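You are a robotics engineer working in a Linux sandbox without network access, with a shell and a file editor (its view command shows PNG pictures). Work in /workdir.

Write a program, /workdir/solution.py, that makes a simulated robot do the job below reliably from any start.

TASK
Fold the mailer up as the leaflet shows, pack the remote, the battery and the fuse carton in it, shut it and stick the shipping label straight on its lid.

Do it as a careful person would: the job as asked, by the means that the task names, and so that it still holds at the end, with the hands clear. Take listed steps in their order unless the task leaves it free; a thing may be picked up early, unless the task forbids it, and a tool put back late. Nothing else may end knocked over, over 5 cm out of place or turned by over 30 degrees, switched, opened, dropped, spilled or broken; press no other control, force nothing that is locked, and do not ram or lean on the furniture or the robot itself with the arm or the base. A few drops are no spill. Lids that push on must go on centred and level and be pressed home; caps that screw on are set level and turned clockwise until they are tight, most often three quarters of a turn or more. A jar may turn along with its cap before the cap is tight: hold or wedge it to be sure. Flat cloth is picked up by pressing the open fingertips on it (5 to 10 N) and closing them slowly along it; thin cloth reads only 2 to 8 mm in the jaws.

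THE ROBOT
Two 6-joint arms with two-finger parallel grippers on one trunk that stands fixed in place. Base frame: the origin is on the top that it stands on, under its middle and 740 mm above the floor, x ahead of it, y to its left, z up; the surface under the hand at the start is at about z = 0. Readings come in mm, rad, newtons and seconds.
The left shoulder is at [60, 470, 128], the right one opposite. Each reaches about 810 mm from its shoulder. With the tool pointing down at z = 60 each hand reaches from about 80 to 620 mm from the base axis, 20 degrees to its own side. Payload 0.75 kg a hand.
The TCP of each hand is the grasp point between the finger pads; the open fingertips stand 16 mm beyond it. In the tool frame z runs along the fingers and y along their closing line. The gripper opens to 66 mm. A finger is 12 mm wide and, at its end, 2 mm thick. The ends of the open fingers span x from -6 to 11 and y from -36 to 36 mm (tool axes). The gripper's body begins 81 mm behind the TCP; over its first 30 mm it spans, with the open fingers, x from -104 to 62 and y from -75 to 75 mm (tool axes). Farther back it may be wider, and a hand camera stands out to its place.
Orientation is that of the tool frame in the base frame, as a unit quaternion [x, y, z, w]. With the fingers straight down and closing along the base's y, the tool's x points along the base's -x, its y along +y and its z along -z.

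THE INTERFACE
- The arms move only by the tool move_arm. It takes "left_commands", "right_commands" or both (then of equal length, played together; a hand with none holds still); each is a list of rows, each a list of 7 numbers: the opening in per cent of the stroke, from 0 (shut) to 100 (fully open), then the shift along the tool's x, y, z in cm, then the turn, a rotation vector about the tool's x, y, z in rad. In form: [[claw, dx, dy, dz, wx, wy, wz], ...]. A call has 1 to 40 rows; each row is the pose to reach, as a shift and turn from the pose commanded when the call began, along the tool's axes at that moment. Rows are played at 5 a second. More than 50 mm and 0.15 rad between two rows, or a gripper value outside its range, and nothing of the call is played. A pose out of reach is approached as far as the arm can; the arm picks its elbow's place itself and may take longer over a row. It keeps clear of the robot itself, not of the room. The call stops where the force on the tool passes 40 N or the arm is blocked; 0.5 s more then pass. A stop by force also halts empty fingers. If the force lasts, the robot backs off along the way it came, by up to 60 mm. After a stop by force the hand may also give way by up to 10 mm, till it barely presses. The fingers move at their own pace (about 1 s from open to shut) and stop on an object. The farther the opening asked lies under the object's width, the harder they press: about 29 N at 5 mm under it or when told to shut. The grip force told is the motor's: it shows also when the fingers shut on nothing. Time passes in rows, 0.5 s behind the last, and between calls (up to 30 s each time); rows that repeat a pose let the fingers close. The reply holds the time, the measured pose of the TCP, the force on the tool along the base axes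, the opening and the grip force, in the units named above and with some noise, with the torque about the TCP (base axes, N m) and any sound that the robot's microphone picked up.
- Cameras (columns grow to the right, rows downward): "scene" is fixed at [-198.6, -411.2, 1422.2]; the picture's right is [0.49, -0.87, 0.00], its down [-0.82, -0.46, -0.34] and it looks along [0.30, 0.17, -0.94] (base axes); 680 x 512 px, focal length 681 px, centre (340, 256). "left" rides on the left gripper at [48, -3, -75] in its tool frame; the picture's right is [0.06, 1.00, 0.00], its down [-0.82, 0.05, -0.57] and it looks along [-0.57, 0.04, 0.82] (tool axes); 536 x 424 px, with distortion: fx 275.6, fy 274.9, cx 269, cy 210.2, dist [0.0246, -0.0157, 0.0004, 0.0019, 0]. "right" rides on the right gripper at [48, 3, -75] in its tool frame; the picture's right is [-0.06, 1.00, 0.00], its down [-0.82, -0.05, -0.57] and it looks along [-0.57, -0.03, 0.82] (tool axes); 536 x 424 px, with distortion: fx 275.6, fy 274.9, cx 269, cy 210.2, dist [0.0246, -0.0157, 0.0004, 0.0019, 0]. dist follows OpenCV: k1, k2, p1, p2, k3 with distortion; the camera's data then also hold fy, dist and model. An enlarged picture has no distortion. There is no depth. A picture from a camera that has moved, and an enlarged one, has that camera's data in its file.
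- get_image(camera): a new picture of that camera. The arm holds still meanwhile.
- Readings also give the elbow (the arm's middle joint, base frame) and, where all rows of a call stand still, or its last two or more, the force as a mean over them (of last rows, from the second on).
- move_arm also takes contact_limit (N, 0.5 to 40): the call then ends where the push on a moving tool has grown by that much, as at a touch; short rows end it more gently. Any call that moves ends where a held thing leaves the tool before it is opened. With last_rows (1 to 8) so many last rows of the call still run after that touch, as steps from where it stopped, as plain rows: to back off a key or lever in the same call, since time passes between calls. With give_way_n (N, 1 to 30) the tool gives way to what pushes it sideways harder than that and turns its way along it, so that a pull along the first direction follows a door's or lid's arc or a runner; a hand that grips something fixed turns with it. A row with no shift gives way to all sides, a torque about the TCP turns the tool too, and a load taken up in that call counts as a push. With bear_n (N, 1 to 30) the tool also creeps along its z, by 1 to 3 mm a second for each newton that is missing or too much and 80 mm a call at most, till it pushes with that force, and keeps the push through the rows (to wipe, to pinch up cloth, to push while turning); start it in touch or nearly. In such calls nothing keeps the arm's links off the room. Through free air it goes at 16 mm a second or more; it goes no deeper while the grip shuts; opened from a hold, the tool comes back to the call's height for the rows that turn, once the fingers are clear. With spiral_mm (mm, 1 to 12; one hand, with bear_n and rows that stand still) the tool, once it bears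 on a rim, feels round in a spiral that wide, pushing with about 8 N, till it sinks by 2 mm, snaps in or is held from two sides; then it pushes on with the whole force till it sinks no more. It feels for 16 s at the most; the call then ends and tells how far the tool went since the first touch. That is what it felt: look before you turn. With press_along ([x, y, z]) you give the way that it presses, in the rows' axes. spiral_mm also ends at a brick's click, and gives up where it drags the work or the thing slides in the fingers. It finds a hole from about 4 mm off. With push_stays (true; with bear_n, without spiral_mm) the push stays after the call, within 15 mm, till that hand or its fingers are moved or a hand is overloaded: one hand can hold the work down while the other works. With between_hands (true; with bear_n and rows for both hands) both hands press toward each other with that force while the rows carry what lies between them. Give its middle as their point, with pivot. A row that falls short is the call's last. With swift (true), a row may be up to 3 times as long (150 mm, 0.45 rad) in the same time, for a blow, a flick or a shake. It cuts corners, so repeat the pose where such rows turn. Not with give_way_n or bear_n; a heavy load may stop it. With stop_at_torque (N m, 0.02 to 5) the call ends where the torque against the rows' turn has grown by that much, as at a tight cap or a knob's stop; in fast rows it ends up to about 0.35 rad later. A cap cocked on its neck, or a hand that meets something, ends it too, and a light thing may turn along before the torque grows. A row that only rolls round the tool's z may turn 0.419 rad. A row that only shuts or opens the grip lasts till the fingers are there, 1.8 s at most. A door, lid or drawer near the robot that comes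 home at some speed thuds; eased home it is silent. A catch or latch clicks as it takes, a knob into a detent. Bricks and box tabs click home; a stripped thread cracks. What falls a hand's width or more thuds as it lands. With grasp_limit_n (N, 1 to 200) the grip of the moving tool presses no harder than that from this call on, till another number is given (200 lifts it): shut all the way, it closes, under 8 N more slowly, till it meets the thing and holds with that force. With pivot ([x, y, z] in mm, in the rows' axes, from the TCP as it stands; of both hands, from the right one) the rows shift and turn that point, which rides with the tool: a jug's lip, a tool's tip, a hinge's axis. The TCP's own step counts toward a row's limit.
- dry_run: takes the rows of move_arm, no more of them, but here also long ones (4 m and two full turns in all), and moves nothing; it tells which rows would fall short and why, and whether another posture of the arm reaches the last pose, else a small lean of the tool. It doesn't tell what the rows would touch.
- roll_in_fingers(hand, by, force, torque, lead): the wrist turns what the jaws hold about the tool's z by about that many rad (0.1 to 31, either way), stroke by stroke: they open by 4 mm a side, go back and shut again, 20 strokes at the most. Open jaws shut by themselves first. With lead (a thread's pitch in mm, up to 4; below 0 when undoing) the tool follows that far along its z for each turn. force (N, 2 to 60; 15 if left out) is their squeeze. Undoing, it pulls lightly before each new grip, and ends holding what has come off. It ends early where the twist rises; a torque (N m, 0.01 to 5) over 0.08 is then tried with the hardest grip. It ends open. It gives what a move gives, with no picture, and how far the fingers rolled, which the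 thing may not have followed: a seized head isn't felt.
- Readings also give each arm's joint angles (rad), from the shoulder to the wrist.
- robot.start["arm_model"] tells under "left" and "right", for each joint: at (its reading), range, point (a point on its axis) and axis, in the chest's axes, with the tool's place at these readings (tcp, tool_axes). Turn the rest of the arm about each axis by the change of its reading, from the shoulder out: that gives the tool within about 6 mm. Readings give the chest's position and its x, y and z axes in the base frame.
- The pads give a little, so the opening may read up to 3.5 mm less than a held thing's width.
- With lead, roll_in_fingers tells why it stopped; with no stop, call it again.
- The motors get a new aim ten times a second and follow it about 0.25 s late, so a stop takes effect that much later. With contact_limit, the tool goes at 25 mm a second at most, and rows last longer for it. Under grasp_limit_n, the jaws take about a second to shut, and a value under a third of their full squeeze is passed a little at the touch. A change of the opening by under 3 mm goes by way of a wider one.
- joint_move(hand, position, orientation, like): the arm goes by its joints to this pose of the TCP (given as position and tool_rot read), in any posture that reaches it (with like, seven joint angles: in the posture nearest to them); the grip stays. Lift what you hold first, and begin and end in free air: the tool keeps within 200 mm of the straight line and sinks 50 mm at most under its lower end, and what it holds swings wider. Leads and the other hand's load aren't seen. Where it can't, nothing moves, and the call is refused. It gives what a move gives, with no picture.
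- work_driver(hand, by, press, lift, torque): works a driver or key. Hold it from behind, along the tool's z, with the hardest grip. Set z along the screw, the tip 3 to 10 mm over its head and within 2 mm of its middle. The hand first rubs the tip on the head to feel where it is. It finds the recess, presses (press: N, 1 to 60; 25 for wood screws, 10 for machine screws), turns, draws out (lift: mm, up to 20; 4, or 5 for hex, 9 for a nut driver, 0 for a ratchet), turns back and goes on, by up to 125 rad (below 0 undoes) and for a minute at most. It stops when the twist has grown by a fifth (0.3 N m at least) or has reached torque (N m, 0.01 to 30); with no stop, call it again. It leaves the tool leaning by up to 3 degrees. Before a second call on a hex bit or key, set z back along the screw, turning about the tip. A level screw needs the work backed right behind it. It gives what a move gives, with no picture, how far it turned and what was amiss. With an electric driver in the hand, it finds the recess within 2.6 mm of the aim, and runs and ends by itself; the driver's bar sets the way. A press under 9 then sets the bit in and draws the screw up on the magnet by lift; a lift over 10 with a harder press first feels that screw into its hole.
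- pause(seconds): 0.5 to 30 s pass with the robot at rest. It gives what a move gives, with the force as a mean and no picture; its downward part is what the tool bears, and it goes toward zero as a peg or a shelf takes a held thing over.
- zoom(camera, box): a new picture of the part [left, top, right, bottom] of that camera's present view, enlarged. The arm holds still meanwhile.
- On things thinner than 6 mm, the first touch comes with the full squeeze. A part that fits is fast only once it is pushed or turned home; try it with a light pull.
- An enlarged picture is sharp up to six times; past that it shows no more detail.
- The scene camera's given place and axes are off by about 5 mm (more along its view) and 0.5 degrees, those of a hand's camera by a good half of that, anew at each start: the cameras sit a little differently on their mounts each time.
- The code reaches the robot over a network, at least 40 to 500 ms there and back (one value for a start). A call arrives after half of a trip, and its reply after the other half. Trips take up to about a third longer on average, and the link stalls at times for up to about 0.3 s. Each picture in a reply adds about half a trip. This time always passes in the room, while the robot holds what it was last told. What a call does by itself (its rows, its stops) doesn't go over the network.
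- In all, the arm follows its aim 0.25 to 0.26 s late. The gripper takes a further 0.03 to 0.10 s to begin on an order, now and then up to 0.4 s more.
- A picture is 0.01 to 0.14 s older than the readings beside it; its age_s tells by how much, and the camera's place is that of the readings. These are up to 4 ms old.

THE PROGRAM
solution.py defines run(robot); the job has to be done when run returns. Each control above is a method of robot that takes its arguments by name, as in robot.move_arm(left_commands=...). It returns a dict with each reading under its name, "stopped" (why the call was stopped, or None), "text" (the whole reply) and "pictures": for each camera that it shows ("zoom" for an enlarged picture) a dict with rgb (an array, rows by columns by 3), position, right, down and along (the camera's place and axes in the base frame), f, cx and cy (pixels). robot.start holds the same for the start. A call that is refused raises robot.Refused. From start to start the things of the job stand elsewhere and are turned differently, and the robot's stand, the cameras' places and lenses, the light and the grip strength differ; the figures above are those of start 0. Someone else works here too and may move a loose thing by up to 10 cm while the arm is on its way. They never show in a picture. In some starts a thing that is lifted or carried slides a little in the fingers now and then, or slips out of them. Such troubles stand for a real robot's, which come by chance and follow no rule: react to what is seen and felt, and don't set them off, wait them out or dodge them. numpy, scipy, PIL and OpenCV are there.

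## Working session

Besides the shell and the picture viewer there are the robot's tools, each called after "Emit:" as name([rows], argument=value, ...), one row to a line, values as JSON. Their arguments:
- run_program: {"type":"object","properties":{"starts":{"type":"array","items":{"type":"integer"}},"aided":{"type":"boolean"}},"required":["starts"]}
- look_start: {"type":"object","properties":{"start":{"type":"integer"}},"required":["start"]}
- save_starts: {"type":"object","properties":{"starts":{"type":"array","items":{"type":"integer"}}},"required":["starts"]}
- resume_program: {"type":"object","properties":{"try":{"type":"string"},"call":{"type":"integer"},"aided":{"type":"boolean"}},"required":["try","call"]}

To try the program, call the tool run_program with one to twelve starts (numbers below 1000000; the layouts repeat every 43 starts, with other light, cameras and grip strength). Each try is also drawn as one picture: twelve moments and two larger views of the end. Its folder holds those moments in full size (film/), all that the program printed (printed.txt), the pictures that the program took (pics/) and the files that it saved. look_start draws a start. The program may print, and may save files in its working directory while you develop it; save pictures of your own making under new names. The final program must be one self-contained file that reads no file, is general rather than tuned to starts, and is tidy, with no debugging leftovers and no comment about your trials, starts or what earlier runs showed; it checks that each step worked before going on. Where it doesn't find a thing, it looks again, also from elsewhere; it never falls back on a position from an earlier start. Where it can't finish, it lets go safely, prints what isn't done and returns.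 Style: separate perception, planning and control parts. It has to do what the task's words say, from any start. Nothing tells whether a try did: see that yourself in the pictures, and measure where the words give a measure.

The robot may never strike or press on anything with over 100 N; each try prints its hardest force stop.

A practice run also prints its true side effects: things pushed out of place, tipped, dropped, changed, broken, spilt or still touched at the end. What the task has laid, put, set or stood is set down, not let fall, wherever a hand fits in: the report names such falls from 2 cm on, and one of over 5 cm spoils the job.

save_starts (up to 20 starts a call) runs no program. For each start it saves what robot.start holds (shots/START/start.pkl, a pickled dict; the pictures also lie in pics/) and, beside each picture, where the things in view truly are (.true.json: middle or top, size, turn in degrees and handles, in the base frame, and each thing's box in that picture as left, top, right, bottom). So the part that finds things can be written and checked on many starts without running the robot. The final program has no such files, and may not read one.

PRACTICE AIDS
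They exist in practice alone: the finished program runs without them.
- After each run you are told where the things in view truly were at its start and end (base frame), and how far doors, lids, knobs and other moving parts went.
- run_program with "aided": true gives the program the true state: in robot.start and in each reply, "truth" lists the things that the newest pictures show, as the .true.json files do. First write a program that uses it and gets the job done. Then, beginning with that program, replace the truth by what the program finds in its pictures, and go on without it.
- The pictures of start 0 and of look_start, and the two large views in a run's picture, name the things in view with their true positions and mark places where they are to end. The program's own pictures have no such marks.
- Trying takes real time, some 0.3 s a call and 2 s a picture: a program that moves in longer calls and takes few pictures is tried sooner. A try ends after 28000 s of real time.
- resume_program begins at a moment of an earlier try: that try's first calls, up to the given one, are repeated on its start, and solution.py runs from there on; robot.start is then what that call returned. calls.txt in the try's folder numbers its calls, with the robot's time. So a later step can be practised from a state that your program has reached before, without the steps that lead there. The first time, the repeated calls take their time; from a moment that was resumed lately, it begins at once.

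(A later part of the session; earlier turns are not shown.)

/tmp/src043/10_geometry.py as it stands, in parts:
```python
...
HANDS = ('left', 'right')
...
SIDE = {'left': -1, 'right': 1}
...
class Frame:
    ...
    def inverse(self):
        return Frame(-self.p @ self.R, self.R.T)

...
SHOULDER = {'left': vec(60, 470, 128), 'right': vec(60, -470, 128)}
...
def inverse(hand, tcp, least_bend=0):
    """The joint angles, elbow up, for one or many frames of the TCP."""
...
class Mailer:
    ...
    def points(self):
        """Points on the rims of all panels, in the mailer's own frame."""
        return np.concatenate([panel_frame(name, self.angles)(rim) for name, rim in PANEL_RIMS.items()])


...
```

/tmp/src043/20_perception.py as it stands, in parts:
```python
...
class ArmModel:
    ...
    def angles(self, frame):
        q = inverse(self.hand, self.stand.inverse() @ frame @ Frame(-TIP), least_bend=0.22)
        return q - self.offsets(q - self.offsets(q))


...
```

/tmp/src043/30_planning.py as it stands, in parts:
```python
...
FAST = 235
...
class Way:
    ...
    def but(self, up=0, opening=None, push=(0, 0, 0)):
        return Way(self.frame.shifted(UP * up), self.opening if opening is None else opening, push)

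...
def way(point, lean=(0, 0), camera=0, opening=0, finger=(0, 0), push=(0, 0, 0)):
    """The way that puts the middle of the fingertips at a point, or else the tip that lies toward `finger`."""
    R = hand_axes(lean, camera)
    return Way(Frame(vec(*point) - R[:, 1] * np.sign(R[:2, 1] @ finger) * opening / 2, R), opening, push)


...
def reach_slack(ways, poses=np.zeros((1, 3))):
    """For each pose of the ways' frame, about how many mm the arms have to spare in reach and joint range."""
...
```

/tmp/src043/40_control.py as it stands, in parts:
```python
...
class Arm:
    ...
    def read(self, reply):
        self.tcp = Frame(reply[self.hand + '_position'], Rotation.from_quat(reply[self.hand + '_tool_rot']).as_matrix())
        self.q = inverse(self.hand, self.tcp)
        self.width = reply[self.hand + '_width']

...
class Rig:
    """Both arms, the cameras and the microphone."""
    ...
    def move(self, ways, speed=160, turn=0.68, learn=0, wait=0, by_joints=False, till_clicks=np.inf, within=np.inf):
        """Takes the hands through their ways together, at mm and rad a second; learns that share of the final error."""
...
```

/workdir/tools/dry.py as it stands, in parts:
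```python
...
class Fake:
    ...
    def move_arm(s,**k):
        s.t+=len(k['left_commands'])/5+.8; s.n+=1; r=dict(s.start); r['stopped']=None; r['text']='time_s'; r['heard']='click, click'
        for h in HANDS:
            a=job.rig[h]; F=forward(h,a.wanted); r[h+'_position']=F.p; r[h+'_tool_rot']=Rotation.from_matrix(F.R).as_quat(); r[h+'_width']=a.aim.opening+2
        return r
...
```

```bash
cd /workdir && cat src/36_handling.py
```

```text
# ---- Looking round, and handling the items and the label
SURVEY = [way((250, -150, 260), (5, 0), -90, STROKE), way((165, 0, 165), (25, -20), -35, STROKE), HOME,
          way((160, 40, 160), (15, 15), 35, STROKE), way((270, 70, 270), (5, 0), 90, STROKE)]
CLOSE_SURVEY = [way((150, -30, 100), (20, -25), -35, STROKE), way((135, 40, 90), (3, -6), -6, STROKE),
                way((160, 130, 120), (15, 28), 35, STROKE), way((190, 20, 100), (31, 5), 0, STROKE), HOME]
WIDE_SURVEY = [way((u, v, 285), camera=camera, opening=STROKE)
               for u, v, camera in ((250, -150, -90), (420, 60, -90), (200, -120, 45), (270, 70, 90))]
FAR_LOOK, CLOSE_LOOK = 170, 90


def near_shoulder(hand, goal, height):
    """A way on the line from the shoulder to the goal, close enough in for the arm to swing round freely."""
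    out = (goal.frame.p - SHOULDER[hand])[:2]
    return Way(Frame((*(SHOULDER[hand][:2] + unit(out) * np.clip(np.linalg.norm(out), 270, 330)), height), goal.frame.R), goal.opening)


def with_mailer(room, mailer):
    points = mailer.frame(mailer.points())
    for name, low, high in (('walls', 12, 80), ('lid', 80, 260)):
        some = points[(points[:, 2] > low) & (points[:, 2] <= high)]
        if len(some):
            room = room.adding(name, map_discs(some, 6), some[:, 2].max())
    return room


def item_grip(name, lean):
    return way((0, 0, 6), (0, -lean), 90, ITEMS[name][0] + 16)


def spare(room, hand, ways):
    """The mm to spare for a hand that may come close to things."""
    return min(room.gaps(swept({hand: ways})).min() - 3, reach_slack({hand: ways})[0])


def best_item_grip(room, name, item, ready=None):
    """The hand for an item, the item's frame turned to suit it, its lean, and the mm to spare. A ready hand is favoured."""
    def merit(option):
        hand, frame, lean, slack = option
        return (min(slack, 16) + min(slack, 60) / 30 - lean / 3 - np.linalg.norm(item.p - SHOULDER[hand]) / 100
                + 7 * (hand == ready and frame is item))

    return max(((hand, frame, lean, spare(room.without(name), hand, [item_grip(name, lean).but(up).placed(frame) for up in (0, 40)]))
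                for hand, frame, lean in product(HANDS, (item, item @ HALF_TURN), (10, 19))), key=merit)


def pushes(name, item, hand, quarter, length):
    """Ways in which shut fingers push an item along one of its axes, each with how much it is to be avoided."""
    along, (x, y, _) = (item.R @ rot_z(quarter * np.pi / 2))[:, 0], SHOULDER[hand] - item.p
    for lean, camera, aside in product((-36, -20, 5, 22, 38), (90, 0, -90), (0, -12, 12)):
        start = item.p - along * ITEMS[name][quarter % 2] / 2 + 5 * UP + aside * np.cross(along, UP)
        yield ([way(start + along * by + UP * up, unit((x, y)) * lean, np.arctan2(y, x) / DEG + camera)
                for by, up in ((-12 - abs(lean) / 2, 45), (-12 - abs(lean) / 2, 0), (length - 5, 0), (length - 15, 45))],
               10 + abs(lean) / 10 + abs(aside))


def tugs(name, item, quarter, length):
    """As pushes, for pinching an item by one end and drawing it along."""
    (width, long, _), end = ITEMS[name], 2 - quarter
    for lean, camera in product((15, 35), (90, -90)) if quarter % 2 else ():
        yield ([way((0, end * (long / 2 - 11 + by), 7 + up), (0, end * lean), camera, width + wider).placed(item)
                for by, up, wider in ((0, 45, 14), (0, 0, 14), *[(0, 0, -5)] * 4, (length, 0, -5), *[(length, 0, 14)] * 4, (length, 45, 14))],
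               lean / 10)


def nudges(room, name, item):
    """Moves that bring an item toward where it can be gripped, as (merit, hand, ways, its frame by then), the best first."""
    options, others = [], room.without(name)
    for quarter, length in product(range(4), (60, 110)):
        moved = item.shifted(length * (item.R @ rot_z(quarter * np.pi / 2))[:, 0])
        gain = min(best_item_grip(room, name, moved)[3], 30) - length / 10
        free = others.gaps(moved(along_edges(rectangle(ITEMS[name]), 10)[0])).min()
        for hand in HANDS:
            for ways, drawback in (*pushes(name, item, hand, quarter, length), *tugs(name, item, quarter, length)):
                slack = spare(others, hand, ways)
                options.append((gain + 3 * min(slack, free, 6) + min(slack, 25) - drawback, hand, ways, moved))
    return sorted(options, key=lambda option: -option[0])


def best_viewpoint(room, hand, point, height, camera):
    """A way from which the hand's camera sees the point clear of the fingers, turned as nearly as can be as asked."""
    def viewpoint(bearing, lean):
        R = hand_axes(unit((SHOULDER[hand] - point)[:2]) * lean, bearing)
        return Way(Frame(point + R @ (0.1 * height + 12, 0, -height), R), STROKE)

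    def merit(option):
        return min(room.slack({hand: [viewpoint(*option)]})[0], AMPLE) - abs(option[0] - camera) / 30 - abs(option[1]) / 10

    return viewpoint(*max(product(camera + np.arange(-180, 180, 30), (0, 15, 30, -15, -28)), key=merit))


def parking_place(room, name, hand, item, lean, wanted):
    """A frame for an item that is clear of the points where room is wanted, and can be got to in a straight line."""
    here = pose_of(item)
    poses = here + corners(np.arange(-300, 301, 20), np.arange(-300, 301, 20), np.arange(-60, 61, 30) * DEG)
    others, outline = room.without(name), along_edges(rectangle(ITEMS[name]), 20)[0]
    ways = {hand: [item_grip(name, lean)]}
    clear = Room().adding('wanted', map_discs(wanted, 12), 100).gaps(carried(outline, poses)).min(1)
    slack = [others.slack(ways, poses, outline), clear - 20]
    slack += [others.slack({hand: [item_grip(name, lean).but(40)]}, here + (poses - here) * share, outline + UP * 40) + 10
              for share in (0.25, 0.5, 0.75)]
    score = np.minimum(np.min(slack, 0), 20) - np.linalg.norm((poses - here) * (1, 1, 40), axis=1) / 25
    return on_table(*poses[score.argmax()])


def packing_place(name, packed):
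    """An item's frame in the box: as far as can be from those in it already, or on top of them if there is no room."""
    half = ITEMS[name][0] / 2
    places = np.arange(half - 75, 76 - half)
    spans = [frame(rectangle(ITEMS[other]))[:, 0] for other, frame in packed.items()]
    gaps = np.min([200 - places, *(np.maximum(span.min() - places, places - span.max()) - half for span in spans)], 0)
    return Frame((places[gaps.argmax()], 2, CARD + ITEMS[name][2] * (gaps.max() < 0)))


def packing_ways(name, hand, lean, place):
    """The ways into the box, down to the place, and out. Near a side wall the hand tilts, so that its fingers clear it."""
    (u, v, _), (width, length, _) = place.p, ITEMS[name]
    tilt = -np.sign(u) * np.interp(abs(u) + width / 2, (52, 75), (0, 18)) * DEG
    put = item_grip(name, lean).but(opening=width - 5).placed(place @ Frame(UP * (0.5 + abs(np.sin(tilt)) * width / 2), rot_y(tilt)))
    over = [Way(Frame(p, put.frame.R), put.opening) for p in ((0.6 * u, -55, 114), (0.6 * u, v, 104))]
    way_in = [way((200, -70, 125), (5, -12), 90, put.opening).on_side_of(hand), *over]
    down = [put.placed(Frame((-0.3 * u, 0, 26))), put.but(8), put]
    # A long item goes against the back wall, to leave room for the tuck flap.
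    down.append(put.placed(Frame((0, 7 * (length > 80), 0))))
    loose = down[-1].but(opening=width + 6).placed(Frame((9 * tilt, 0, 0)))
    return way_in, down, [w.but(opening=loose.opening) for w in (loose, down[0], *way_in[::-1])]


LABEL_SPOT = 15, 187, 0
LABEL_GRIPS = {(bend, s * skew, camera) for (bend, skew), s, camera in
               product(((75, 0), (70, 25), (60, 0), (55, 25), (52, 45), (50, 65), (35, 65)), (1, -1), (0, 180))}


def label_pinch(skew):
    """Where on the label the fingers pinch, turned so that the hand comes from -y."""
    return on_table(12 * np.sin(skew * DEG), FEEDER_LIP - 5 - 6 * abs(np.sin(skew * DEG)), skew * DEG)


def peel_label(bend, skew, camera):
    """Ways in the label's frame: to its free end, under it to bend it up and pinch it, and off the feeder."""
    lip = Frame((0, FEEDER_LIP, 0))
    pinch = lip @ Frame(R=rot_x(-bend * DEG)) @ lip.inverse() @ label_pinch(skew) @ way((0, 0, 0), (0, -90), camera).frame
    depth = min(60 * np.cos(bend * DEG) - 6, 18)  # of the lower fingertip, with the upper one clear of the feeder
    touching = min(depth / np.tan((bend - 6.5) * DEG) - LABEL[1] / 2 - FEEDER_LIP, -10)

    def lower_tip(y, z, opening, x=0):
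        return Way(pinch.shifted(vec(x, y, z) + rot_x(-bend * DEG) @ UP * opening / 2), opening)

    before, aside = (-16, 34 * np.sign(skew)) if abs(skew) > 50 else (-30, 0)
    return ([lower_tip(before, z, 60, aside) for z in (60, -depth - 2)],
            [lower_tip(y * touching, -z * depth, opening) for y, z, opening in ((1, 1, 60), (0.8, 0.6, 50), (0.45, 0.22, 40))]
            + [lower_tip(0, 0, opening) for opening in (30, 22, 14, 7, 0, 0)],
            [lower_tip(10, 21, 0), lower_tip(35, 76, 0)])


def show_label(hand, skew, camera):
    """The way that shows the held label to the other hand, and the frame in which the label should then be."""
    in_hand = (label_pinch(skew) @ way((0, 0, 0), (0, -90), camera).frame).inverse()
    ways = [way((20, 0, 170), (18, 0), bearing).on_side_of(hand) for bearing in (70, -70)]
    shown = min(ways, key=lambda w: (w.frame @ in_hand).R[0, 2] * SIDE[hand])
    return shown, shown.frame @ in_hand


OFF_LID = way((200, 0, 150), (25, 5), -90)


def label_place(angles):
    """The label's frame on the shut lid, in the mailer's frame."""
    return Frame(panel_frame('lid', angles)(LABEL_SPOT))


def hold_lid(plan, target, worker, crossing=False):
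    """The helper holds the lid down beside the label's place, while the worker comes near. Gives its way back."""
    pin = way((68, target.p[1] + 28 * crossing, target.p[2] - 1), (28, 36) if crossing else (40, 16), -90)
    plan.go(worker, [OFF_LID, pin.but(30)])
    plan.hold(pin, 14)
    return [pin, pin.but(30), OFF_LID]


def lay_label(plan, target, held_at, camera):
    """Lets the label's far end touch the lid, lays it back, and peels the finger off its glue."""
    free, sideways = LABEL[1] / 2 - held_at.p[1], (target @ held_at).R[0, 1]

    def lower_tip(z, ahead, slope, opening=0):
        # The label bends only across its length, however it is held.
        R = rot_x(-slope) @ held_at.R @ hand_axes((0, -90), camera)
        z = max(z, 6 - min(np.concatenate(both_fingers(FINGER[:8], 0)) @ R[2]))
        point = held_at.p * (1, 1, 0) + (0, z * np.tan(first / 2) + ahead - 6, z) + rot_x(-slope) @ UP * opening / 2
        return Way(target @ Frame(point, R), opening).on_side_of(plan.hand)

    first, laid, last = (vec(48, 48, 56) + vec(14, 32, 36) * sideways ** 2) * DEG
    touching = free * np.sin(first)
    way_back = hold_lid(plan, target, [lower_tip(free + 45, -25, first)], sideways * SIDE[plan.hand] > 0.2)
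    plan.go([lower_tip(touching + 10, -5, first)], learn=0.4)
    plan.go([lower_tip(touching, 0, first), lower_tip(0.6 * touching, 1.5, first), lower_tip(0, 4, laid)], speed=40)
    plan.go([lower_tip(0, 4, slope, opening) for slope, opening in ((laid, 8), (laid, 16), (last, 24))]
            + [lower_tip(9, -38, last, 24), lower_tip(38, -60, last, 24)], speed=40)
    plan.go([lower_tip(70, -80, last, 24), lower_tip(130, -110, first, 24)])
    plan.go(helper=way_back, speed=FAST)


def press_label(plan, angles):
    """Dabs the label down all over."""
    def dab(u, v, up=0, force=0):
        return way(target((u, v, up)) * (SIDE[plan.hand], 1, 1), (20, 0), 90, push=-UP * force)

    target = label_place(angles)
    way_back = hold_lid(plan, target, [OFF_SIDE.but(20), dab(0, 30, 60)])
    plan.go([dab(0, 30, 12)], learn=0.3)
    plan.go([dab(u, v, *how) for v, u in product(np.linspace(34, -34, 8), (-15, 15))
             for how in ((7, 0), (0, 0), (-1, 7), (-1, 7), (7, 0))], speed=150)
    plan.done.add('label pressed')
    plan.leave([dab(15, -34, 50), OFF_SIDE.but(20)], way_back)


def clear_of_box(ways):
    return (np.abs(np.concatenate([w.frame(GRIPPER_WIRE) for w in ways])) - (99, 66, 75)).max(1).min()


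def hands_apart(plan):
    """About the least gap between the hands at the ends of a plan's moves."""
    now, gaps = {hand: HOME.on_side_of(hand) for hand in HANDS}, []
    for ways, _ in plan.moves:
        now.update({hand: some[-1] for hand, some in ways.items()})
        gaps.append(np.linalg.norm(now['left'].points()[:, None] - now['right'].points(), axis=-1).min())
    return min(gaps)


def label_plan(mailer, hand, grip, turns, slip=Frame()):
    plan, (_, skew, camera) = Plan(hand), grip
    lay_label(plan, label_place(mailer.angles) @ on_table(0, 0, turns * np.pi), slip @ label_pinch(skew), camera)
    return plan


def label_options(room, label, mailer, movable=False):
    """Ways to take the label and stick it on, as (merit, hand, grip, half turns on the lid), the best first."""
    options, around = [], with_mailer(room, mailer)
    for hand, grip in product(HANDS, LABEL_GRIPS):
        near, pinch, off = ([w.placed(label) for w in ways] for ways in peel_label(*grip))
        slack = min(around.without('feeder').slack({hand: near + pinch[-1:] + off})[0],
                    around.gaps(np.concatenate([w.frame(GRIPPER_WIRE) for w in near + pinch])).min() - 8)
        for turns in (0, 1) if slack > -30 else ():
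            plan = label_plan(mailer, hand, grip, turns)
            laying = room.slack(plan.ways(), STATIONS[::37] if movable else pose_of(mailer.frame)[None]).max()
            least = min(slack, laying, hands_apart(plan) - 15, clear_of_box(plan.ways()[hand]), AMPLE)
            options.append((least - abs(grip[1]) / 8 - max(grip[0] - 60, 0) / 3 - 2 * turns, hand, grip, turns))
    return sorted(options, reverse=True)


def last_steps(room, mailer, items, label):
    """As coming_steps, for all that follows the folding: shutting, labelling and packing."""
    shut = mailer.changed(on_table(*BEST_STATION), {'back': 90, 'lid': 90, 'tuck': 90})
    options = label_options(room, label, shut, movable=True)
    choices = [[label_plan(shut, *option[1:]).ways() for option in options if option[0] > options[0][0] - 2.5]]
    for name, item in items.items():
        hand, _, lean, _ = best_item_grip(room, name, item)
        choices.append([{hand: packing_ways(name, hand, lean, packing_place(name, {}))[0]}])
    steps = list(coming_steps(mailer.changed(done=['packed', 'label laid'])))
    return steps[:1] + [(some, mailer.points()) for some in choices if some] + steps[1:]
```

```bash
cd /workdir && sed -n 1,120p src/10_geometry.py && cat mk.sh && cat > solution.py <<'E'
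import numpy as np
from scipy.spatial.transform import Rotation as Ro
np.set_printoptions(precision=2,suppress=True,linewidth=200)
def pose(r,h='right'):
    return np.r_[r[h+'_position'], (Ro.from_quat(r[h+'_tool_rot'])*Ro.from_quat([0,1,0,0]).inv()).as_rotvec()*1000]
def centre(robot):
    P=[]
    for s in (1,-1):
        a=[100,1.5*s,1.0*s,2*s,0.05*s,0.08*s,0.1*s]
        r=robot.move_arm(right_commands=[a,a,[100]+[x/3 for x in a[1:]],[100]+[x/10 for x in a[1:]],[100,0,0,0,0,0,0]])
        P.append(pose(r))
    print('centre',np.mean(P,0),'half',(P[0]-P[1])/2, 't',r['time_s'])
def run(robot):
    r=robot.start; print('start',pose(r))
    centre(robot)
    for pos,quat in ((r['right_position'],r['right_tool_rot']),(list(np.array(r['right_position'])+(10,0,10)),r['right_tool_rot']),(r['right_position'],r['right_tool_rot'])):
        try:
            q=robot.joint_move(hand='right',position=[float(x) for x in pos],orientation=[float(x) for x in quat])
            print('jm',pose(q),q['time_s'],q['right_joint angles'],q['text'].split('\n')[-1][:200])
        except Exception as e: print('refused',e)
        centre(robot)
E
```

```text
"""Folds a roll-end mailer, packs it, shuts it and labels it, with two arms."""
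import re
from collections import Counter
from contextlib import suppress
from functools import partial
from itertools import product

import cv2
import numpy as np
from scipy.ndimage import map_coordinates
from scipy.optimize import least_squares
from scipy.spatial import ConvexHull
from scipy.spatial.transform import Rotation

# ======================================================================
# Geometry: rotations, the arms and the die line of the mailer
# ======================================================================
HANDS = ('left', 'right')
OTHER = {'left': 'right', 'right': 'left'}
SIDE = {'left': -1, 'right': 1}
DEG = np.pi / 180


def vec(*values):
    return np.array(values, float)


UP = vec(0, 0, 1)


def unit(v):
    v = np.asarray(v, float)
    return v / np.linalg.norm(v)


def wrap(angle):
    return (angle + np.pi) % (2 * np.pi) - np.pi


def rot(v):
    return cv2.Rodrigues(np.array(v, float))[0]


def rot_vector(R):
    return Rotation.from_matrix(R).as_rotvec()


def rot_about(axis, angle):
    i, j = (axis + 1) % 3, (axis + 2) % 3
    R = np.zeros(np.shape(angle) + (3, 3))
    R[..., axis, axis] = 1
    R[..., i, i] = R[..., j, j] = np.cos(angle)
    R[..., j, i], R[..., i, j] = np.sin(angle), -np.sin(angle)
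    return R


rot_x, rot_y, rot_z = (partial(rot_about, axis) for axis in range(3))


class Frame:
    """A place (mm) and three axes."""

    def __init__(self, p=(0, 0, 0), R=np.eye(3)):
        self.p, self.R = np.array(p, float), R

    def __matmul__(self, other):
        return Frame(self.p + self.R @ other.p, self.R @ other.R)

    def __call__(self, points):
        return np.asarray(points, float) @ self.R.T + self.p

    def local(self, points):
        return (np.asarray(points, float) - self.p) @ self.R

    def inverse(self):
        return Frame(-self.p @ self.R, self.R.T)

    def shifted(self, by):
        return Frame(self.p + by, self.R)

    def toward(self, other, share):
        turn = rot_vector(self.R.T @ other.R)
        return Frame(self.p + (other.p - self.p) * share, self.R @ rot(turn * share))

    @property
    def yaw(self):
        return np.arctan2(self.R[1, 0], self.R[0, 0])


def on_table(x, y, yaw, z=0):
    return Frame((x, y, z), rot_z(yaw))


# ---- The arms. A hand's frame has the tool's axes and lies between the ends of the fingers.
SHOULDER = {'left': vec(60, 470, 128), 'right': vec(60, -470, 128)}
BASES, MAST = list(SHOULDER.values()), np.zeros(3)
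UPPER_ARM, CRANK, FOREARM, WRIST_TO_TCP = 305.9, 0.1959, 300.0, 199.7
TIP = vec(3, 0, 16)
STROKE = 66.0


def forward(hand, q):
    """The TCP's frame for six joint angles."""
    waist = rot_z(q[0])
    forearm = waist @ rot_y(q[1] + q[2])
    wrist = SHOULDER[hand] + waist @ rot_y(q[1] + CRANK)[:, 2] * UPPER_ARM + forearm[:, 2] * FOREARM
    R = forearm @ rot_z(q[3]) @ rot_y(q[4]) @ rot_z(q[5])
    return Frame(wrist + R[:, 2] * WRIST_TO_TCP, R)


def inverse(hand, tcp, least_bend=0):
    """The joint angles, elbow up, for one or many frames of the TCP."""
    x, y, z = np.moveaxis(tcp.p - tcp.R[..., 2] * WRIST_TO_TCP - SHOULDER[hand], -1, 0)
    waist, out = np.arctan2(y, x), np.hypot(x, y)
    bend = np.arccos(np.clip((out ** 2 + z ** 2 - UPPER_ARM ** 2 - FOREARM ** 2) / (2 * UPPER_ARM * FOREARM), -1, 1))
    bend = np.maximum(bend, least_bend)
    lean = np.arctan2(out, z) - np.arctan2(FOREARM * np.sin(bend), UPPER_ARM + FOREARM * np.cos(bend))
    M = rot_y(-lean - bend) @ rot_z(-waist) @ tcp.R
    return np.stack([waist, lean - CRANK, bend + CRANK, np.arctan2(M[..., 1, 2], M[..., 0, 2]),
                     np.arccos(np.clip(M[..., 2, 2], -1, 1)), np.arctan2(M[..., 2, 1], -M[..., 2, 0])], -1)
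#!/bin/bash
cd /workdir; cat src/*.py "$@" > solution.py; python3 -m py_compile solution.py; date
```

Emit:
run_program(starts=[249,265], aided=true)

```text
start 249: the program ran to its end; ended at 17 s after 11 calls; force stops 0; side effects: none; picture: runs/044_start249/film.png
truly, at the start (base frame, mm): mailer middle [291.0, 26.0, 2.0], turned -98.0 degrees; remote middle [431.0, 317.0, 8.0], turned -80.0 degrees; mailer inside top [295.0, 25.0, 3.0], turned -98.0 degrees; battery middle [92.0, 327.0, 8.0], turned 167.0 degrees; fuse carton middle [294.0, 371.0, 8.0], turned 133.0 degrees; shipping label middle [406.0, -232.0, 75.0], turned -113.0 degrees; mailer back wall middle [385.0, 13.0, 2.0], turned to -0.0 degrees (shut 90.0, open 0.0); mailer right back ear middle [367.0, -107.0, 2.0], turned to 0.0 degrees (shut 90.0, open 0.0); mailer right outer wall middle [273.0, -107.0, 2.0], turned to -0.0 degrees (shut 90.0, open 0.0); mailer lid middle [477.0, 1.0, 2.0], turned to -0.0 degrees (shut 90.0, open 0.0); mailer right lid wing middle [461.0, -111.0, 2.0], turned to 0.0 degrees (shut 90.0, open 0.0); mailer right wall top middle [268.0, -145.0, 2.0], turned to 0.0 degrees (shut 90.0, open 0.0); mailer front wall middle [197.0, 39.0, 2.0], turned to 0.0 degrees (shut 90.0, open 0.0); mailer left back ear middle [399.0, 134.0, 2.0], turned to 0.0 degrees (shut 90.0, open 0.0); mailer right inner wall middle [263.0, -183.0, 2.0], turned to 0.0 degrees (shut 90.0, open 0.0); mailer right front ear middle [182.0, -82.0, 2.0], turned to -0.0 degrees (shut 90.0, open 0.0)
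truly, at the end (base frame, mm): mailer middle [291.0, 26.0, 2.0], turned -98.0 degrees; remote middle [431.0, 317.0, 8.0], turned -80.0 degrees; mailer inside top [295.0, 25.0, 3.0], turned -98.0 degrees; battery middle [92.0, 327.0, 8.0], turned 167.0 degrees; fuse carton middle [294.0, 371.0, 8.0], turned 133.0 degrees; shipping label middle [406.0, -232.0, 75.0], turned -113.0 degrees; mailer back wall middle [385.0, 13.0, 2.0], turned to -0.0 degrees (shut 90.0, open 0.0); mailer right back ear middle [367.0, -107.0, 2.0], turned to 0.0 degrees (shut 90.0, open 0.0); mailer right outer wall middle [273.0, -107.0, 2.0], turned to -0.0 degrees (shut 90.0, open 0.0); mailer lid middle [477.0, 1.0, 2.0], turned to -0.0 degrees (shut 90.0, open 0.0); mailer right lid wing middle [461.0, -111.0, 2.0], turned to 0.0 degrees (shut 90.0, open 0.0); mailer right wall top middle [268.0, -145.0, 2.0], turned to 0.0 degrees (shut 90.0, open 0.0); mailer front wall middle [197.0, 39.0, 2.0], turned to 0.0 degrees (shut 90.0, open 0.0); mailer left back ear middle [399.0, 134.0, 2.0], turned to 0.0 degrees (shut 90.0, open 0.0); mailer right inner wall middle [263.0, -183.0, 2.0], turned to 0.0 degrees (shut 90.0, open 0.0); mailer right front ear middle [182.0, -82.0, 2.0], turned to -0.0 degrees (shut 90.0, open 0.0)
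truly, parts that move: mailer back wall turns from 90 (shut) to 0 (open) degrees: -0 at the start, -0 to -0 on the way, -0 at the end; mailer right back ear turns from 90 (shut) to 0 (open) degrees: 0 at the start, 0 to 0 on the way, 0 at the end; mailer right outer wall turns from 90 (shut) to 0 (open) degrees: -0 at the start, -0 to -0 on the way, -0 at the end; mailer lid turns from 90 (shut) to 0 (open) degrees: -0 at the start, -0 to -0 on the way, -0 at the end; mailer right lid wing turns from 90 (shut) to 0 (open) degrees: 0 at the start, 0 to 0 on the way, 0 at the end; mailer right wall top turns from 90 (shut) to 0 (open) degrees: 0 at the start, 0 to 0 on the way, 0 at the end; mailer front wall turns from 90 (shut) to 0 (open) degrees: 0 at the start, 0 to 0 on the way, 0 at the end; mailer left back ear turns from 90 (shut) to 0 (open) degrees: 0 at the start, 0 to 0 on the way, 0 at the end
start [352.4 -33.9 208.8 -10.    6.    2. ]
centre [352.7  -33.55 205.   -20.    11.     4.  ] half [ -0.1    2.15  -9.5  -16.    13.    -2.  ] t 3.4
jm [352.7 -33.9 205.6 -14.   10.    8. ] 4.4 [0.979, 0.724, 0.0, 0.536, 0.002, 1.901, 0.972] chest axes: [[1.0, 0.0, 0.0], [0.0, 1.0, 0.0], [0.0, 0.0, 1.0]]
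centre [352.85 -32.8  192.5  -39.02  24.01   2.  ] half [ -0.65   2.6   -9.9  -17.02  10.01   2.  ] t 8.0
jm [361.  -34.3 211.8 -22.   14.   -2. ] 9.3 [0.967, 0.848, 0.0, 0.276, 0.0, 2.044, 0.967] chest axes: [[1.0, 0.0, 0.0], [0.0, 1.0, 0.0], [0.0, 0.0, 1.0]]
centre [357.65 -33.05 201.1  -40.01  43.01 -28.  ] half [ 0.75 -0.25 -3.4  -4.02  3.02 -0.01] t 12.2
jm [354.5  -31.9  183.3  -47.98  37.99  -6.  ] 13.5 [0.977, 0.77, 0.0, 0.531, 0.005, 1.904, 0.983] chest axes: [[1.0, 0.0, 0.0], [0.0, 1.0, 0.0], [0.0, 0.0, 1.0]]
centre [352.65 -32.75 191.6  -39.02  27.01   3.  ] half [ -0.45   2.15  -9.7  -11.02  13.01   1.  ] t 17.1

start 265: the program ran to its end; ended at 15 s after 11 calls; force stops 0; side effects: none; picture: runs/044_start265/film.png
truly, at the start (base frame, mm): mailer middle [240.0, 69.0, 2.0], turned -101.0 degrees; remote middle [493.0, 274.0, 8.0], turned -126.0 degrees; mailer inside top [244.0, 68.0, 3.0], turned -101.0 degrees; battery middle [283.0, 412.0, 8.0], turned 12.0 degrees; fuse carton middle [461.0, 392.0, 8.0], turned -159.0 degrees; shipping label middle [121.0, -270.0, 75.0], turned -123.0 degrees; leaflet middle [504.0, -337.0, 133.0], turned -94.0 degrees; mailer left inner wall middle [279.0, 276.0, 2.0], turned to 0.0 degrees (shut 90.0, open 0.0); mailer left wall top middle [272.0, 239.0, 2.0], turned to 0.0 degrees (shut 90.0, open 0.0); label feeder middle [157.0, -294.0, 38.0], turned -123.0 degrees; mailer left outer wall middle [265.0, 201.0, 2.0], turned to -0.0 degrees (shut 90.0, open 0.0); mailer left back ear middle [354.0, 171.0, 2.0], turned to 0.0 degrees (shut 90.0, open 0.0); mailer left front ear middle [171.0, 206.0, 2.0], turned to -0.0 degrees (shut 90.0, open 0.0); mailer left lid wing middle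 [445.0, 146.0, 2.0], turned to 0.0 degrees (shut 90.0, open 0.0); mailer right inner wall middle [201.0, -138.0, 2.0], turned to 0.0 degrees (shut 90.0, open 0.0); mailer right lid wing middle [403.0, -77.0, 2.0], turned to 0.0 degrees (shut 90.0, open 0.0)
truly, at the end (base frame, mm): mailer middle [240.0, 69.0, 2.0], turned -101.0 degrees; remote middle [493.0, 274.0, 8.0], turned -126.0 degrees; mailer inside top [244.0, 68.0, 3.0], turned -101.0 degrees; battery middle [283.0, 412.0, 8.0], turned 12.0 degrees; fuse carton middle [461.0, 392.0, 8.0], turned -159.0 degrees; shipping label middle [121.0, -270.0, 75.0], turned -123.0 degrees; leaflet middle [504.0, -337.0, 133.0], turned -94.0 degrees; mailer left inner wall middle [279.0, 276.0, 2.0], turned to 0.0 degrees (shut 90.0, open 0.0); mailer left wall top middle [272.0, 239.0, 2.0], turned to 0.0 degrees (shut 90.0, open 0.0); label feeder middle [157.0, -294.0, 38.0], turned -123.0 degrees; mailer left outer wall middle [265.0, 201.0, 2.0], turned to -0.0 degrees (shut 90.0, open 0.0); mailer left back ear middle [354.0, 171.0, 2.0], turned to 0.0 degrees (shut 90.0, open 0.0); mailer left front ear middle [171.0, 206.0, 2.0], turned to -0.0 degrees (shut 90.0, open 0.0); mailer left lid wing middle [445.0, 146.0, 2.0], turned to 0.0 degrees (shut 90.0, open 0.0); mailer right inner wall middle [201.0, -138.0, 2.0], turned to 0.0 degrees (shut 90.0, open 0.0); mailer right lid wing middle [403.0, -77.0, 2.0], turned to 0.0 degrees (shut 90.0, open 0.0)
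truly, parts that move: mailer left inner wall turns from 90 (shut) to 0 (open) degrees: 0 at the start, 0 to 0 on the way, 0 at the end; mailer left wall top turns from 90 (shut) to 0 (open) degrees: 0 at the start, 0 to 0 on the way, 0 at the end; mailer left outer wall turns from 90 (shut) to 0 (open) degrees: -0 at the start, -0 to -0 on the way, -0 at the end; mailer left back ear turns from 90 (shut) to 0 (open) degrees: 0 at the start, 0 to 0 on the way, 0 at the end; mailer left front ear turns from 90 (shut) to 0 (open) degrees: -0 at the start, -0 to -0 on the way, -0 at the end; mailer left lid wing turns from 90 (shut) to 0 (open) degrees: 0 at the start, 0 to 0 on the way, 0 at the end; mailer right inner wall turns from 90 (shut) to 0 (open) degrees: 0 at the start, 0 to 0 on the way, 0 at the end; mailer right lid wing turns from 90 (shut) to 0 (open) degrees: 0 at the start, 0 to 0 on the way, 0 at the end
start [ 396.1 -469.7  204.8    2.     8.    -2. ]
centre [ 395.45 -468.9   203.5     2.     11.     -3.  ] half [-1.75  1.   -1.6  -0.    7.    3.  ] t 3.2
jm [ 396.1 -469.9  204.     2.     6.    -6. ] 4.0 [0.0, -0.068, 0.0, 1.731, 0.002, 1.487, 0.003] chest axes: [[1.0, 0.0, 0.0], [0.0, 1.0, 0.0], [0.0, 0.0, 1.0]]
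centre [ 396.2  -470.05  195.05    2.     33.     -2.  ] half [-2.1   0.25 -1.55 -2.   11.    2.  ] t 7.2
jm [ 403.9 -469.9  210.6    2.    16.    -4. ] 8.1 [-0.002, -0.038, 0.0, 1.676, 0.002, 1.522, 0.002] chest axes: [[1.0, 0.0, 0.0], [0.0, 1.0, 0.0], [0.0, 0.0, 1.0]]
centre [ 405.45 -469.05  210.      3.     22.      1.  ] half [-2.45  0.65 -2.6  -3.   12.   -1.  ] t 11.3
jm [ 398.6  -469.7   194.2     6.     45.99    2.  ] 12.2 [-0.002, -0.031, 0.0, 1.723, 0.005, 1.496, -0.005] chest axes: [[1.0, 0.0, 0.0], [0.0, 1.0, 0.0], [0.0, 0.0, 1.0]]
centre [ 397.15 -468.9   193.1     3.     42.99   -2.  ] half [-2.35  0.4  -2.9  -1.   14.99  2.  ] t 15.4
```

```bash
cd /workdir && ls runs/043_start249; head -c 700 runs/043_start249/calls.txt; echo; grep -n "class ArmModel" -A32 src/*.py | cut -d- -f3- | cut -c1-170; grep -A7 ">> .*stopped" runs/043_start2{80,83}/moves.txt | cut -c28-150 | head -20
```

```text
calls.txt
ck
film
film.png
log.pkl
moves.txt
out.txt
pics
printed.txt
solution.py
1 2.6 s move_arm
2 2.9 s get_image
3 3.3 s get_image
4 3.7 s zoom
5 6.7 s move_arm
6 7.0 s get_image
7 7.4 s get_image
8 10.0 s move_arm
9 10.3 s get_image
10 10.7 s get_image
11 13.1 s move_arm
12 13.3 s get_image
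13 13.7 s get_image
14 16.7 s move_arm
15 17.0 s get_image
16 17.4 s get_image
17 17.8 s zoom
18 30.9 s move_arm
19 38.9 s move_arm
20 39.1 s get_image
21 41.6 s move_arm
22 41.9 s get_image
23 42.8 s dry_run
24 44.5 s move_arm
25 46.4 s move_arm
26 47.7 s move_arm
27 49.3 s move_arm
28 52.2 s move_arm
29 54.0 s move_arm
30 55.2 s move_arm
31 57.6 s move_arm
32 60.5 s move_arm
33 65.9 s move_arm
34 67.7 s move_arm
35 70.5 s move_arm
36 73.5 s move_arm
37 76.1 s move_arm
38 82.1 s 
src/20_perception.py:292:class ArmModel:
    """Where a hand truly is for the angles that its motors read."""
    SPREAD = vec(15, 15, 15, 50, 40, 50, 6, 6, 6, 5, 5, 3, 5, 5, 5, 5)

    def __init__(self, hand, errors=np.zeros(16)):
        self.hand, self.errors = hand, errors
        tilt = rot(vec(*errors[9:11], 0) / 1000)
        self.stand = Frame(errors[6:9] + SHOULDER[hand] - tilt @ SHOULDER[hand], tilt)
        self.camera_turn = Frame(R=rot(errors[13:16] / 1000))

    def offsets(self, q):
        out = UPPER_ARM * np.sin(q[1] + CRANK) + FOREARM * np.sin(q[1] + q[2])
        sag = vec(0, self.errors[11] * (out - 400) / 100, 0, 0, self.errors[12] * np.sin(q[1] + q[2] + q[4]), 0)
        return (self.errors[:6] + sag) / 1000

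    def frame(self, q):
        return self.stand @ forward(self.hand, q + self.offsets(q)) @ Frame(TIP)

    def angles(self, frame):
        q = inverse(self.hand, self.stand.inverse() @ frame @ Frame(-TIP), least_bend=0.22)
        return q - self.offsets(q - self.offsets(q))


def fit_arms(rounds, mounts):
    """Both arms' errors, and the mailer's shift in the last round, that explain where the cameras were found to be."""
    def unpack(x):
        shifts = [on_table(dx, dy, turn / 1000) for dx, dy, turn in x[32:].reshape(-1, 3)]
        return {'left': ArmModel('left', x[:16]), 'right': ArmModel('right', x[16:32])}, shifts

    def misfit(x):
        models, shifts = unpack(x)
        rows = [x / np.r_[ArmModel.SPREAD, ArmModel.SPREAD, [25] * 3 * len(rounds)]]
        for sightings, shift in zip(rounds, shifts):
:   >> 50 ['stopped in row 9 (left hand): the force on the tool passed its limit at 40 N (the readings are from after the s
-#50 92s slide l[-163 -71 1] e[0. 0. 0.] F[2 1 0] w0 r[160 72 1] e[0. 0. 0.] F[1 -2 0] w0 | [288, 51, 2] -89 t0 
-#51 93s perform:1898 l[-164 -78 16] e[-0.3 -2.6 -0.2] F[-1 0 -5] w0 r[163 76 11] e[-0.8 0.6 -5.2] F[0 0 -5] w0 | [288, 51,
-#52 96s perform:1898 l[-163 -78 130] e[0.5 -3.1 0.1] F[1 1 -4] w0 r[166 77 127] e[2. 1.7 -3.2] F[0 -1 -4] w0 | [288, 51, 2
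-#53 100s perform:1898 l[-229 15 247] e[1. -0.1 -3.2] F[-1 -3 -4] w66 r[231 18 250] e[1.4 2.6 -0.4] F[-1 0 -3] w66 | [288, 
-  #55 100s (288,47,-89.2) d(28,-1,-6.2) 
-#56 109s slide l[-165 -76 130] e[-1. -0.6 0.1] F[5 2 2] w0 r[164 76 127] e[-0.2 0.5 -2.9] F[0 1 2] w0 | [288, 51, 2] -89 t
-#57 110s slide l[-166 -76 15] e[-1.8 -1. -0.6] F[1 1 3] w0 r[163 74 16] e[-1.5 -0.9 0.2] F[-1 1 3] w0 | [288, 51, 2] -89 t

:   >> 58 ['stopped in row 3 (left hand): the force on the tool passed its limit at 40 N (the readings are from after the s
-#58 115s raise_front:1144 r[45 -96 8] e[0. 0. 0.] F[-3 -1 1] w66 l[44 45 6] e[0. 0. 0.] F[-2 -2 1] w0 | [290, 110, 2] -90 
-#59 119s let_go:1925 l[43 45 172] e[-0.2 0.1 1.5] F[-1 -1 -2] w12 r[54 -101 172] e[8.7 -4.6 1.8] F[-12 2 3] w66 | [289, 11
-#60 124s go_home:1992 l[-230 12 252] e[-0.2 -3.2 1.5] F[2 5 2] w66 r[228 9 255] e[-1.9 -6.1 4.6] F[-5 5 4] w66 | [289, 112
-  #62 124s (291,123,-89.4) d(-2,1,-0.2) F1 rL3
-@62 raise_front
-  by right slack 12
-#63 134s raise_front:1139 r[45 -111 114] e[-0.4 -5.1 8.1] F[12 -1 -3] w66 l[46 42 53] e[1.4 -0.9 5.2] F[-4 -5 0] w0 | [289
```

```bash
cd /workdir && cat > exp/ident.py <<'E'

import pickle
def run(robot):
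    rig, D, rng = Rig(robot), [], np.random.default_rng(1)
    def pose(hand):
        while True:
            w = way((rng.uniform(120, 390), -SIDE[hand] * rng.uniform(140, 560), rng.uniform(130, 280)), rng.uniform(-30, 30, 2), rng.uniform(-180, 180), 60)
            P = w.points()
            if reach_slack({hand: [w]})[0] > 25 and np.abs(P[:, 1]).min() > 50 and P[:, 0].max() < 440 and np.linalg.norm((P - SHOULDER[hand])[:, :2], axis=1).min() > 150 \
                    and abs(rig[hand].model.angles(w.frame)[5] - rig[hand].wanted[5]) < 1: return w
    def moves(phase, n):
        for i in range(n):
            with suppress(Blocked):
                rig.move({h: [pose(h)] for h in HANDS}, FAST, 0.73, by_joints=True)
                for h, a in rig.arms.items(): D.append((phase, h, inverse(h, a.sent), a.q, a.lean, a.wanted))
    def sync():
        for h, a in rig.arms.items():
            r = robot.joint_move(hand=h, position=a.sent.p.tolist(), orientation=Rotation.from_matrix(a.sent.R).as_quat().tolist())
            a.read(r)
    D += [(0, h, a.q, a.q, a.lean, a.q) for h, a in rig.arms.items()]
    moves(1, 12); sync(); moves(2, 22)
    spot = {h: way((250, -SIDE[h] * 130, 0), (0, 0), -90 * SIDE[h]) for h in HANDS}
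    rig.move({h: [spot[h].but(150), spot[h].but(40)] for h in HANDS}, by_joints=True)
    try: rig.move({'left': [spot['left'].but(-40)]}, speed=30)
    except Blocked as e: print(e)
    D += [(-3, h, a.q, a.q, a.lean, a.q) for h, a in rig.arms.items()]
    rig.move({h: [spot[h].but(150)] for h in HANDS})
    moves(3, 12)
    pickle.dump(D, open('d.pkl', 'wb')); print('\n' * 1990)
E
./mk.sh exp/ident.py
```

```text
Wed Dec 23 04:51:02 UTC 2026
```

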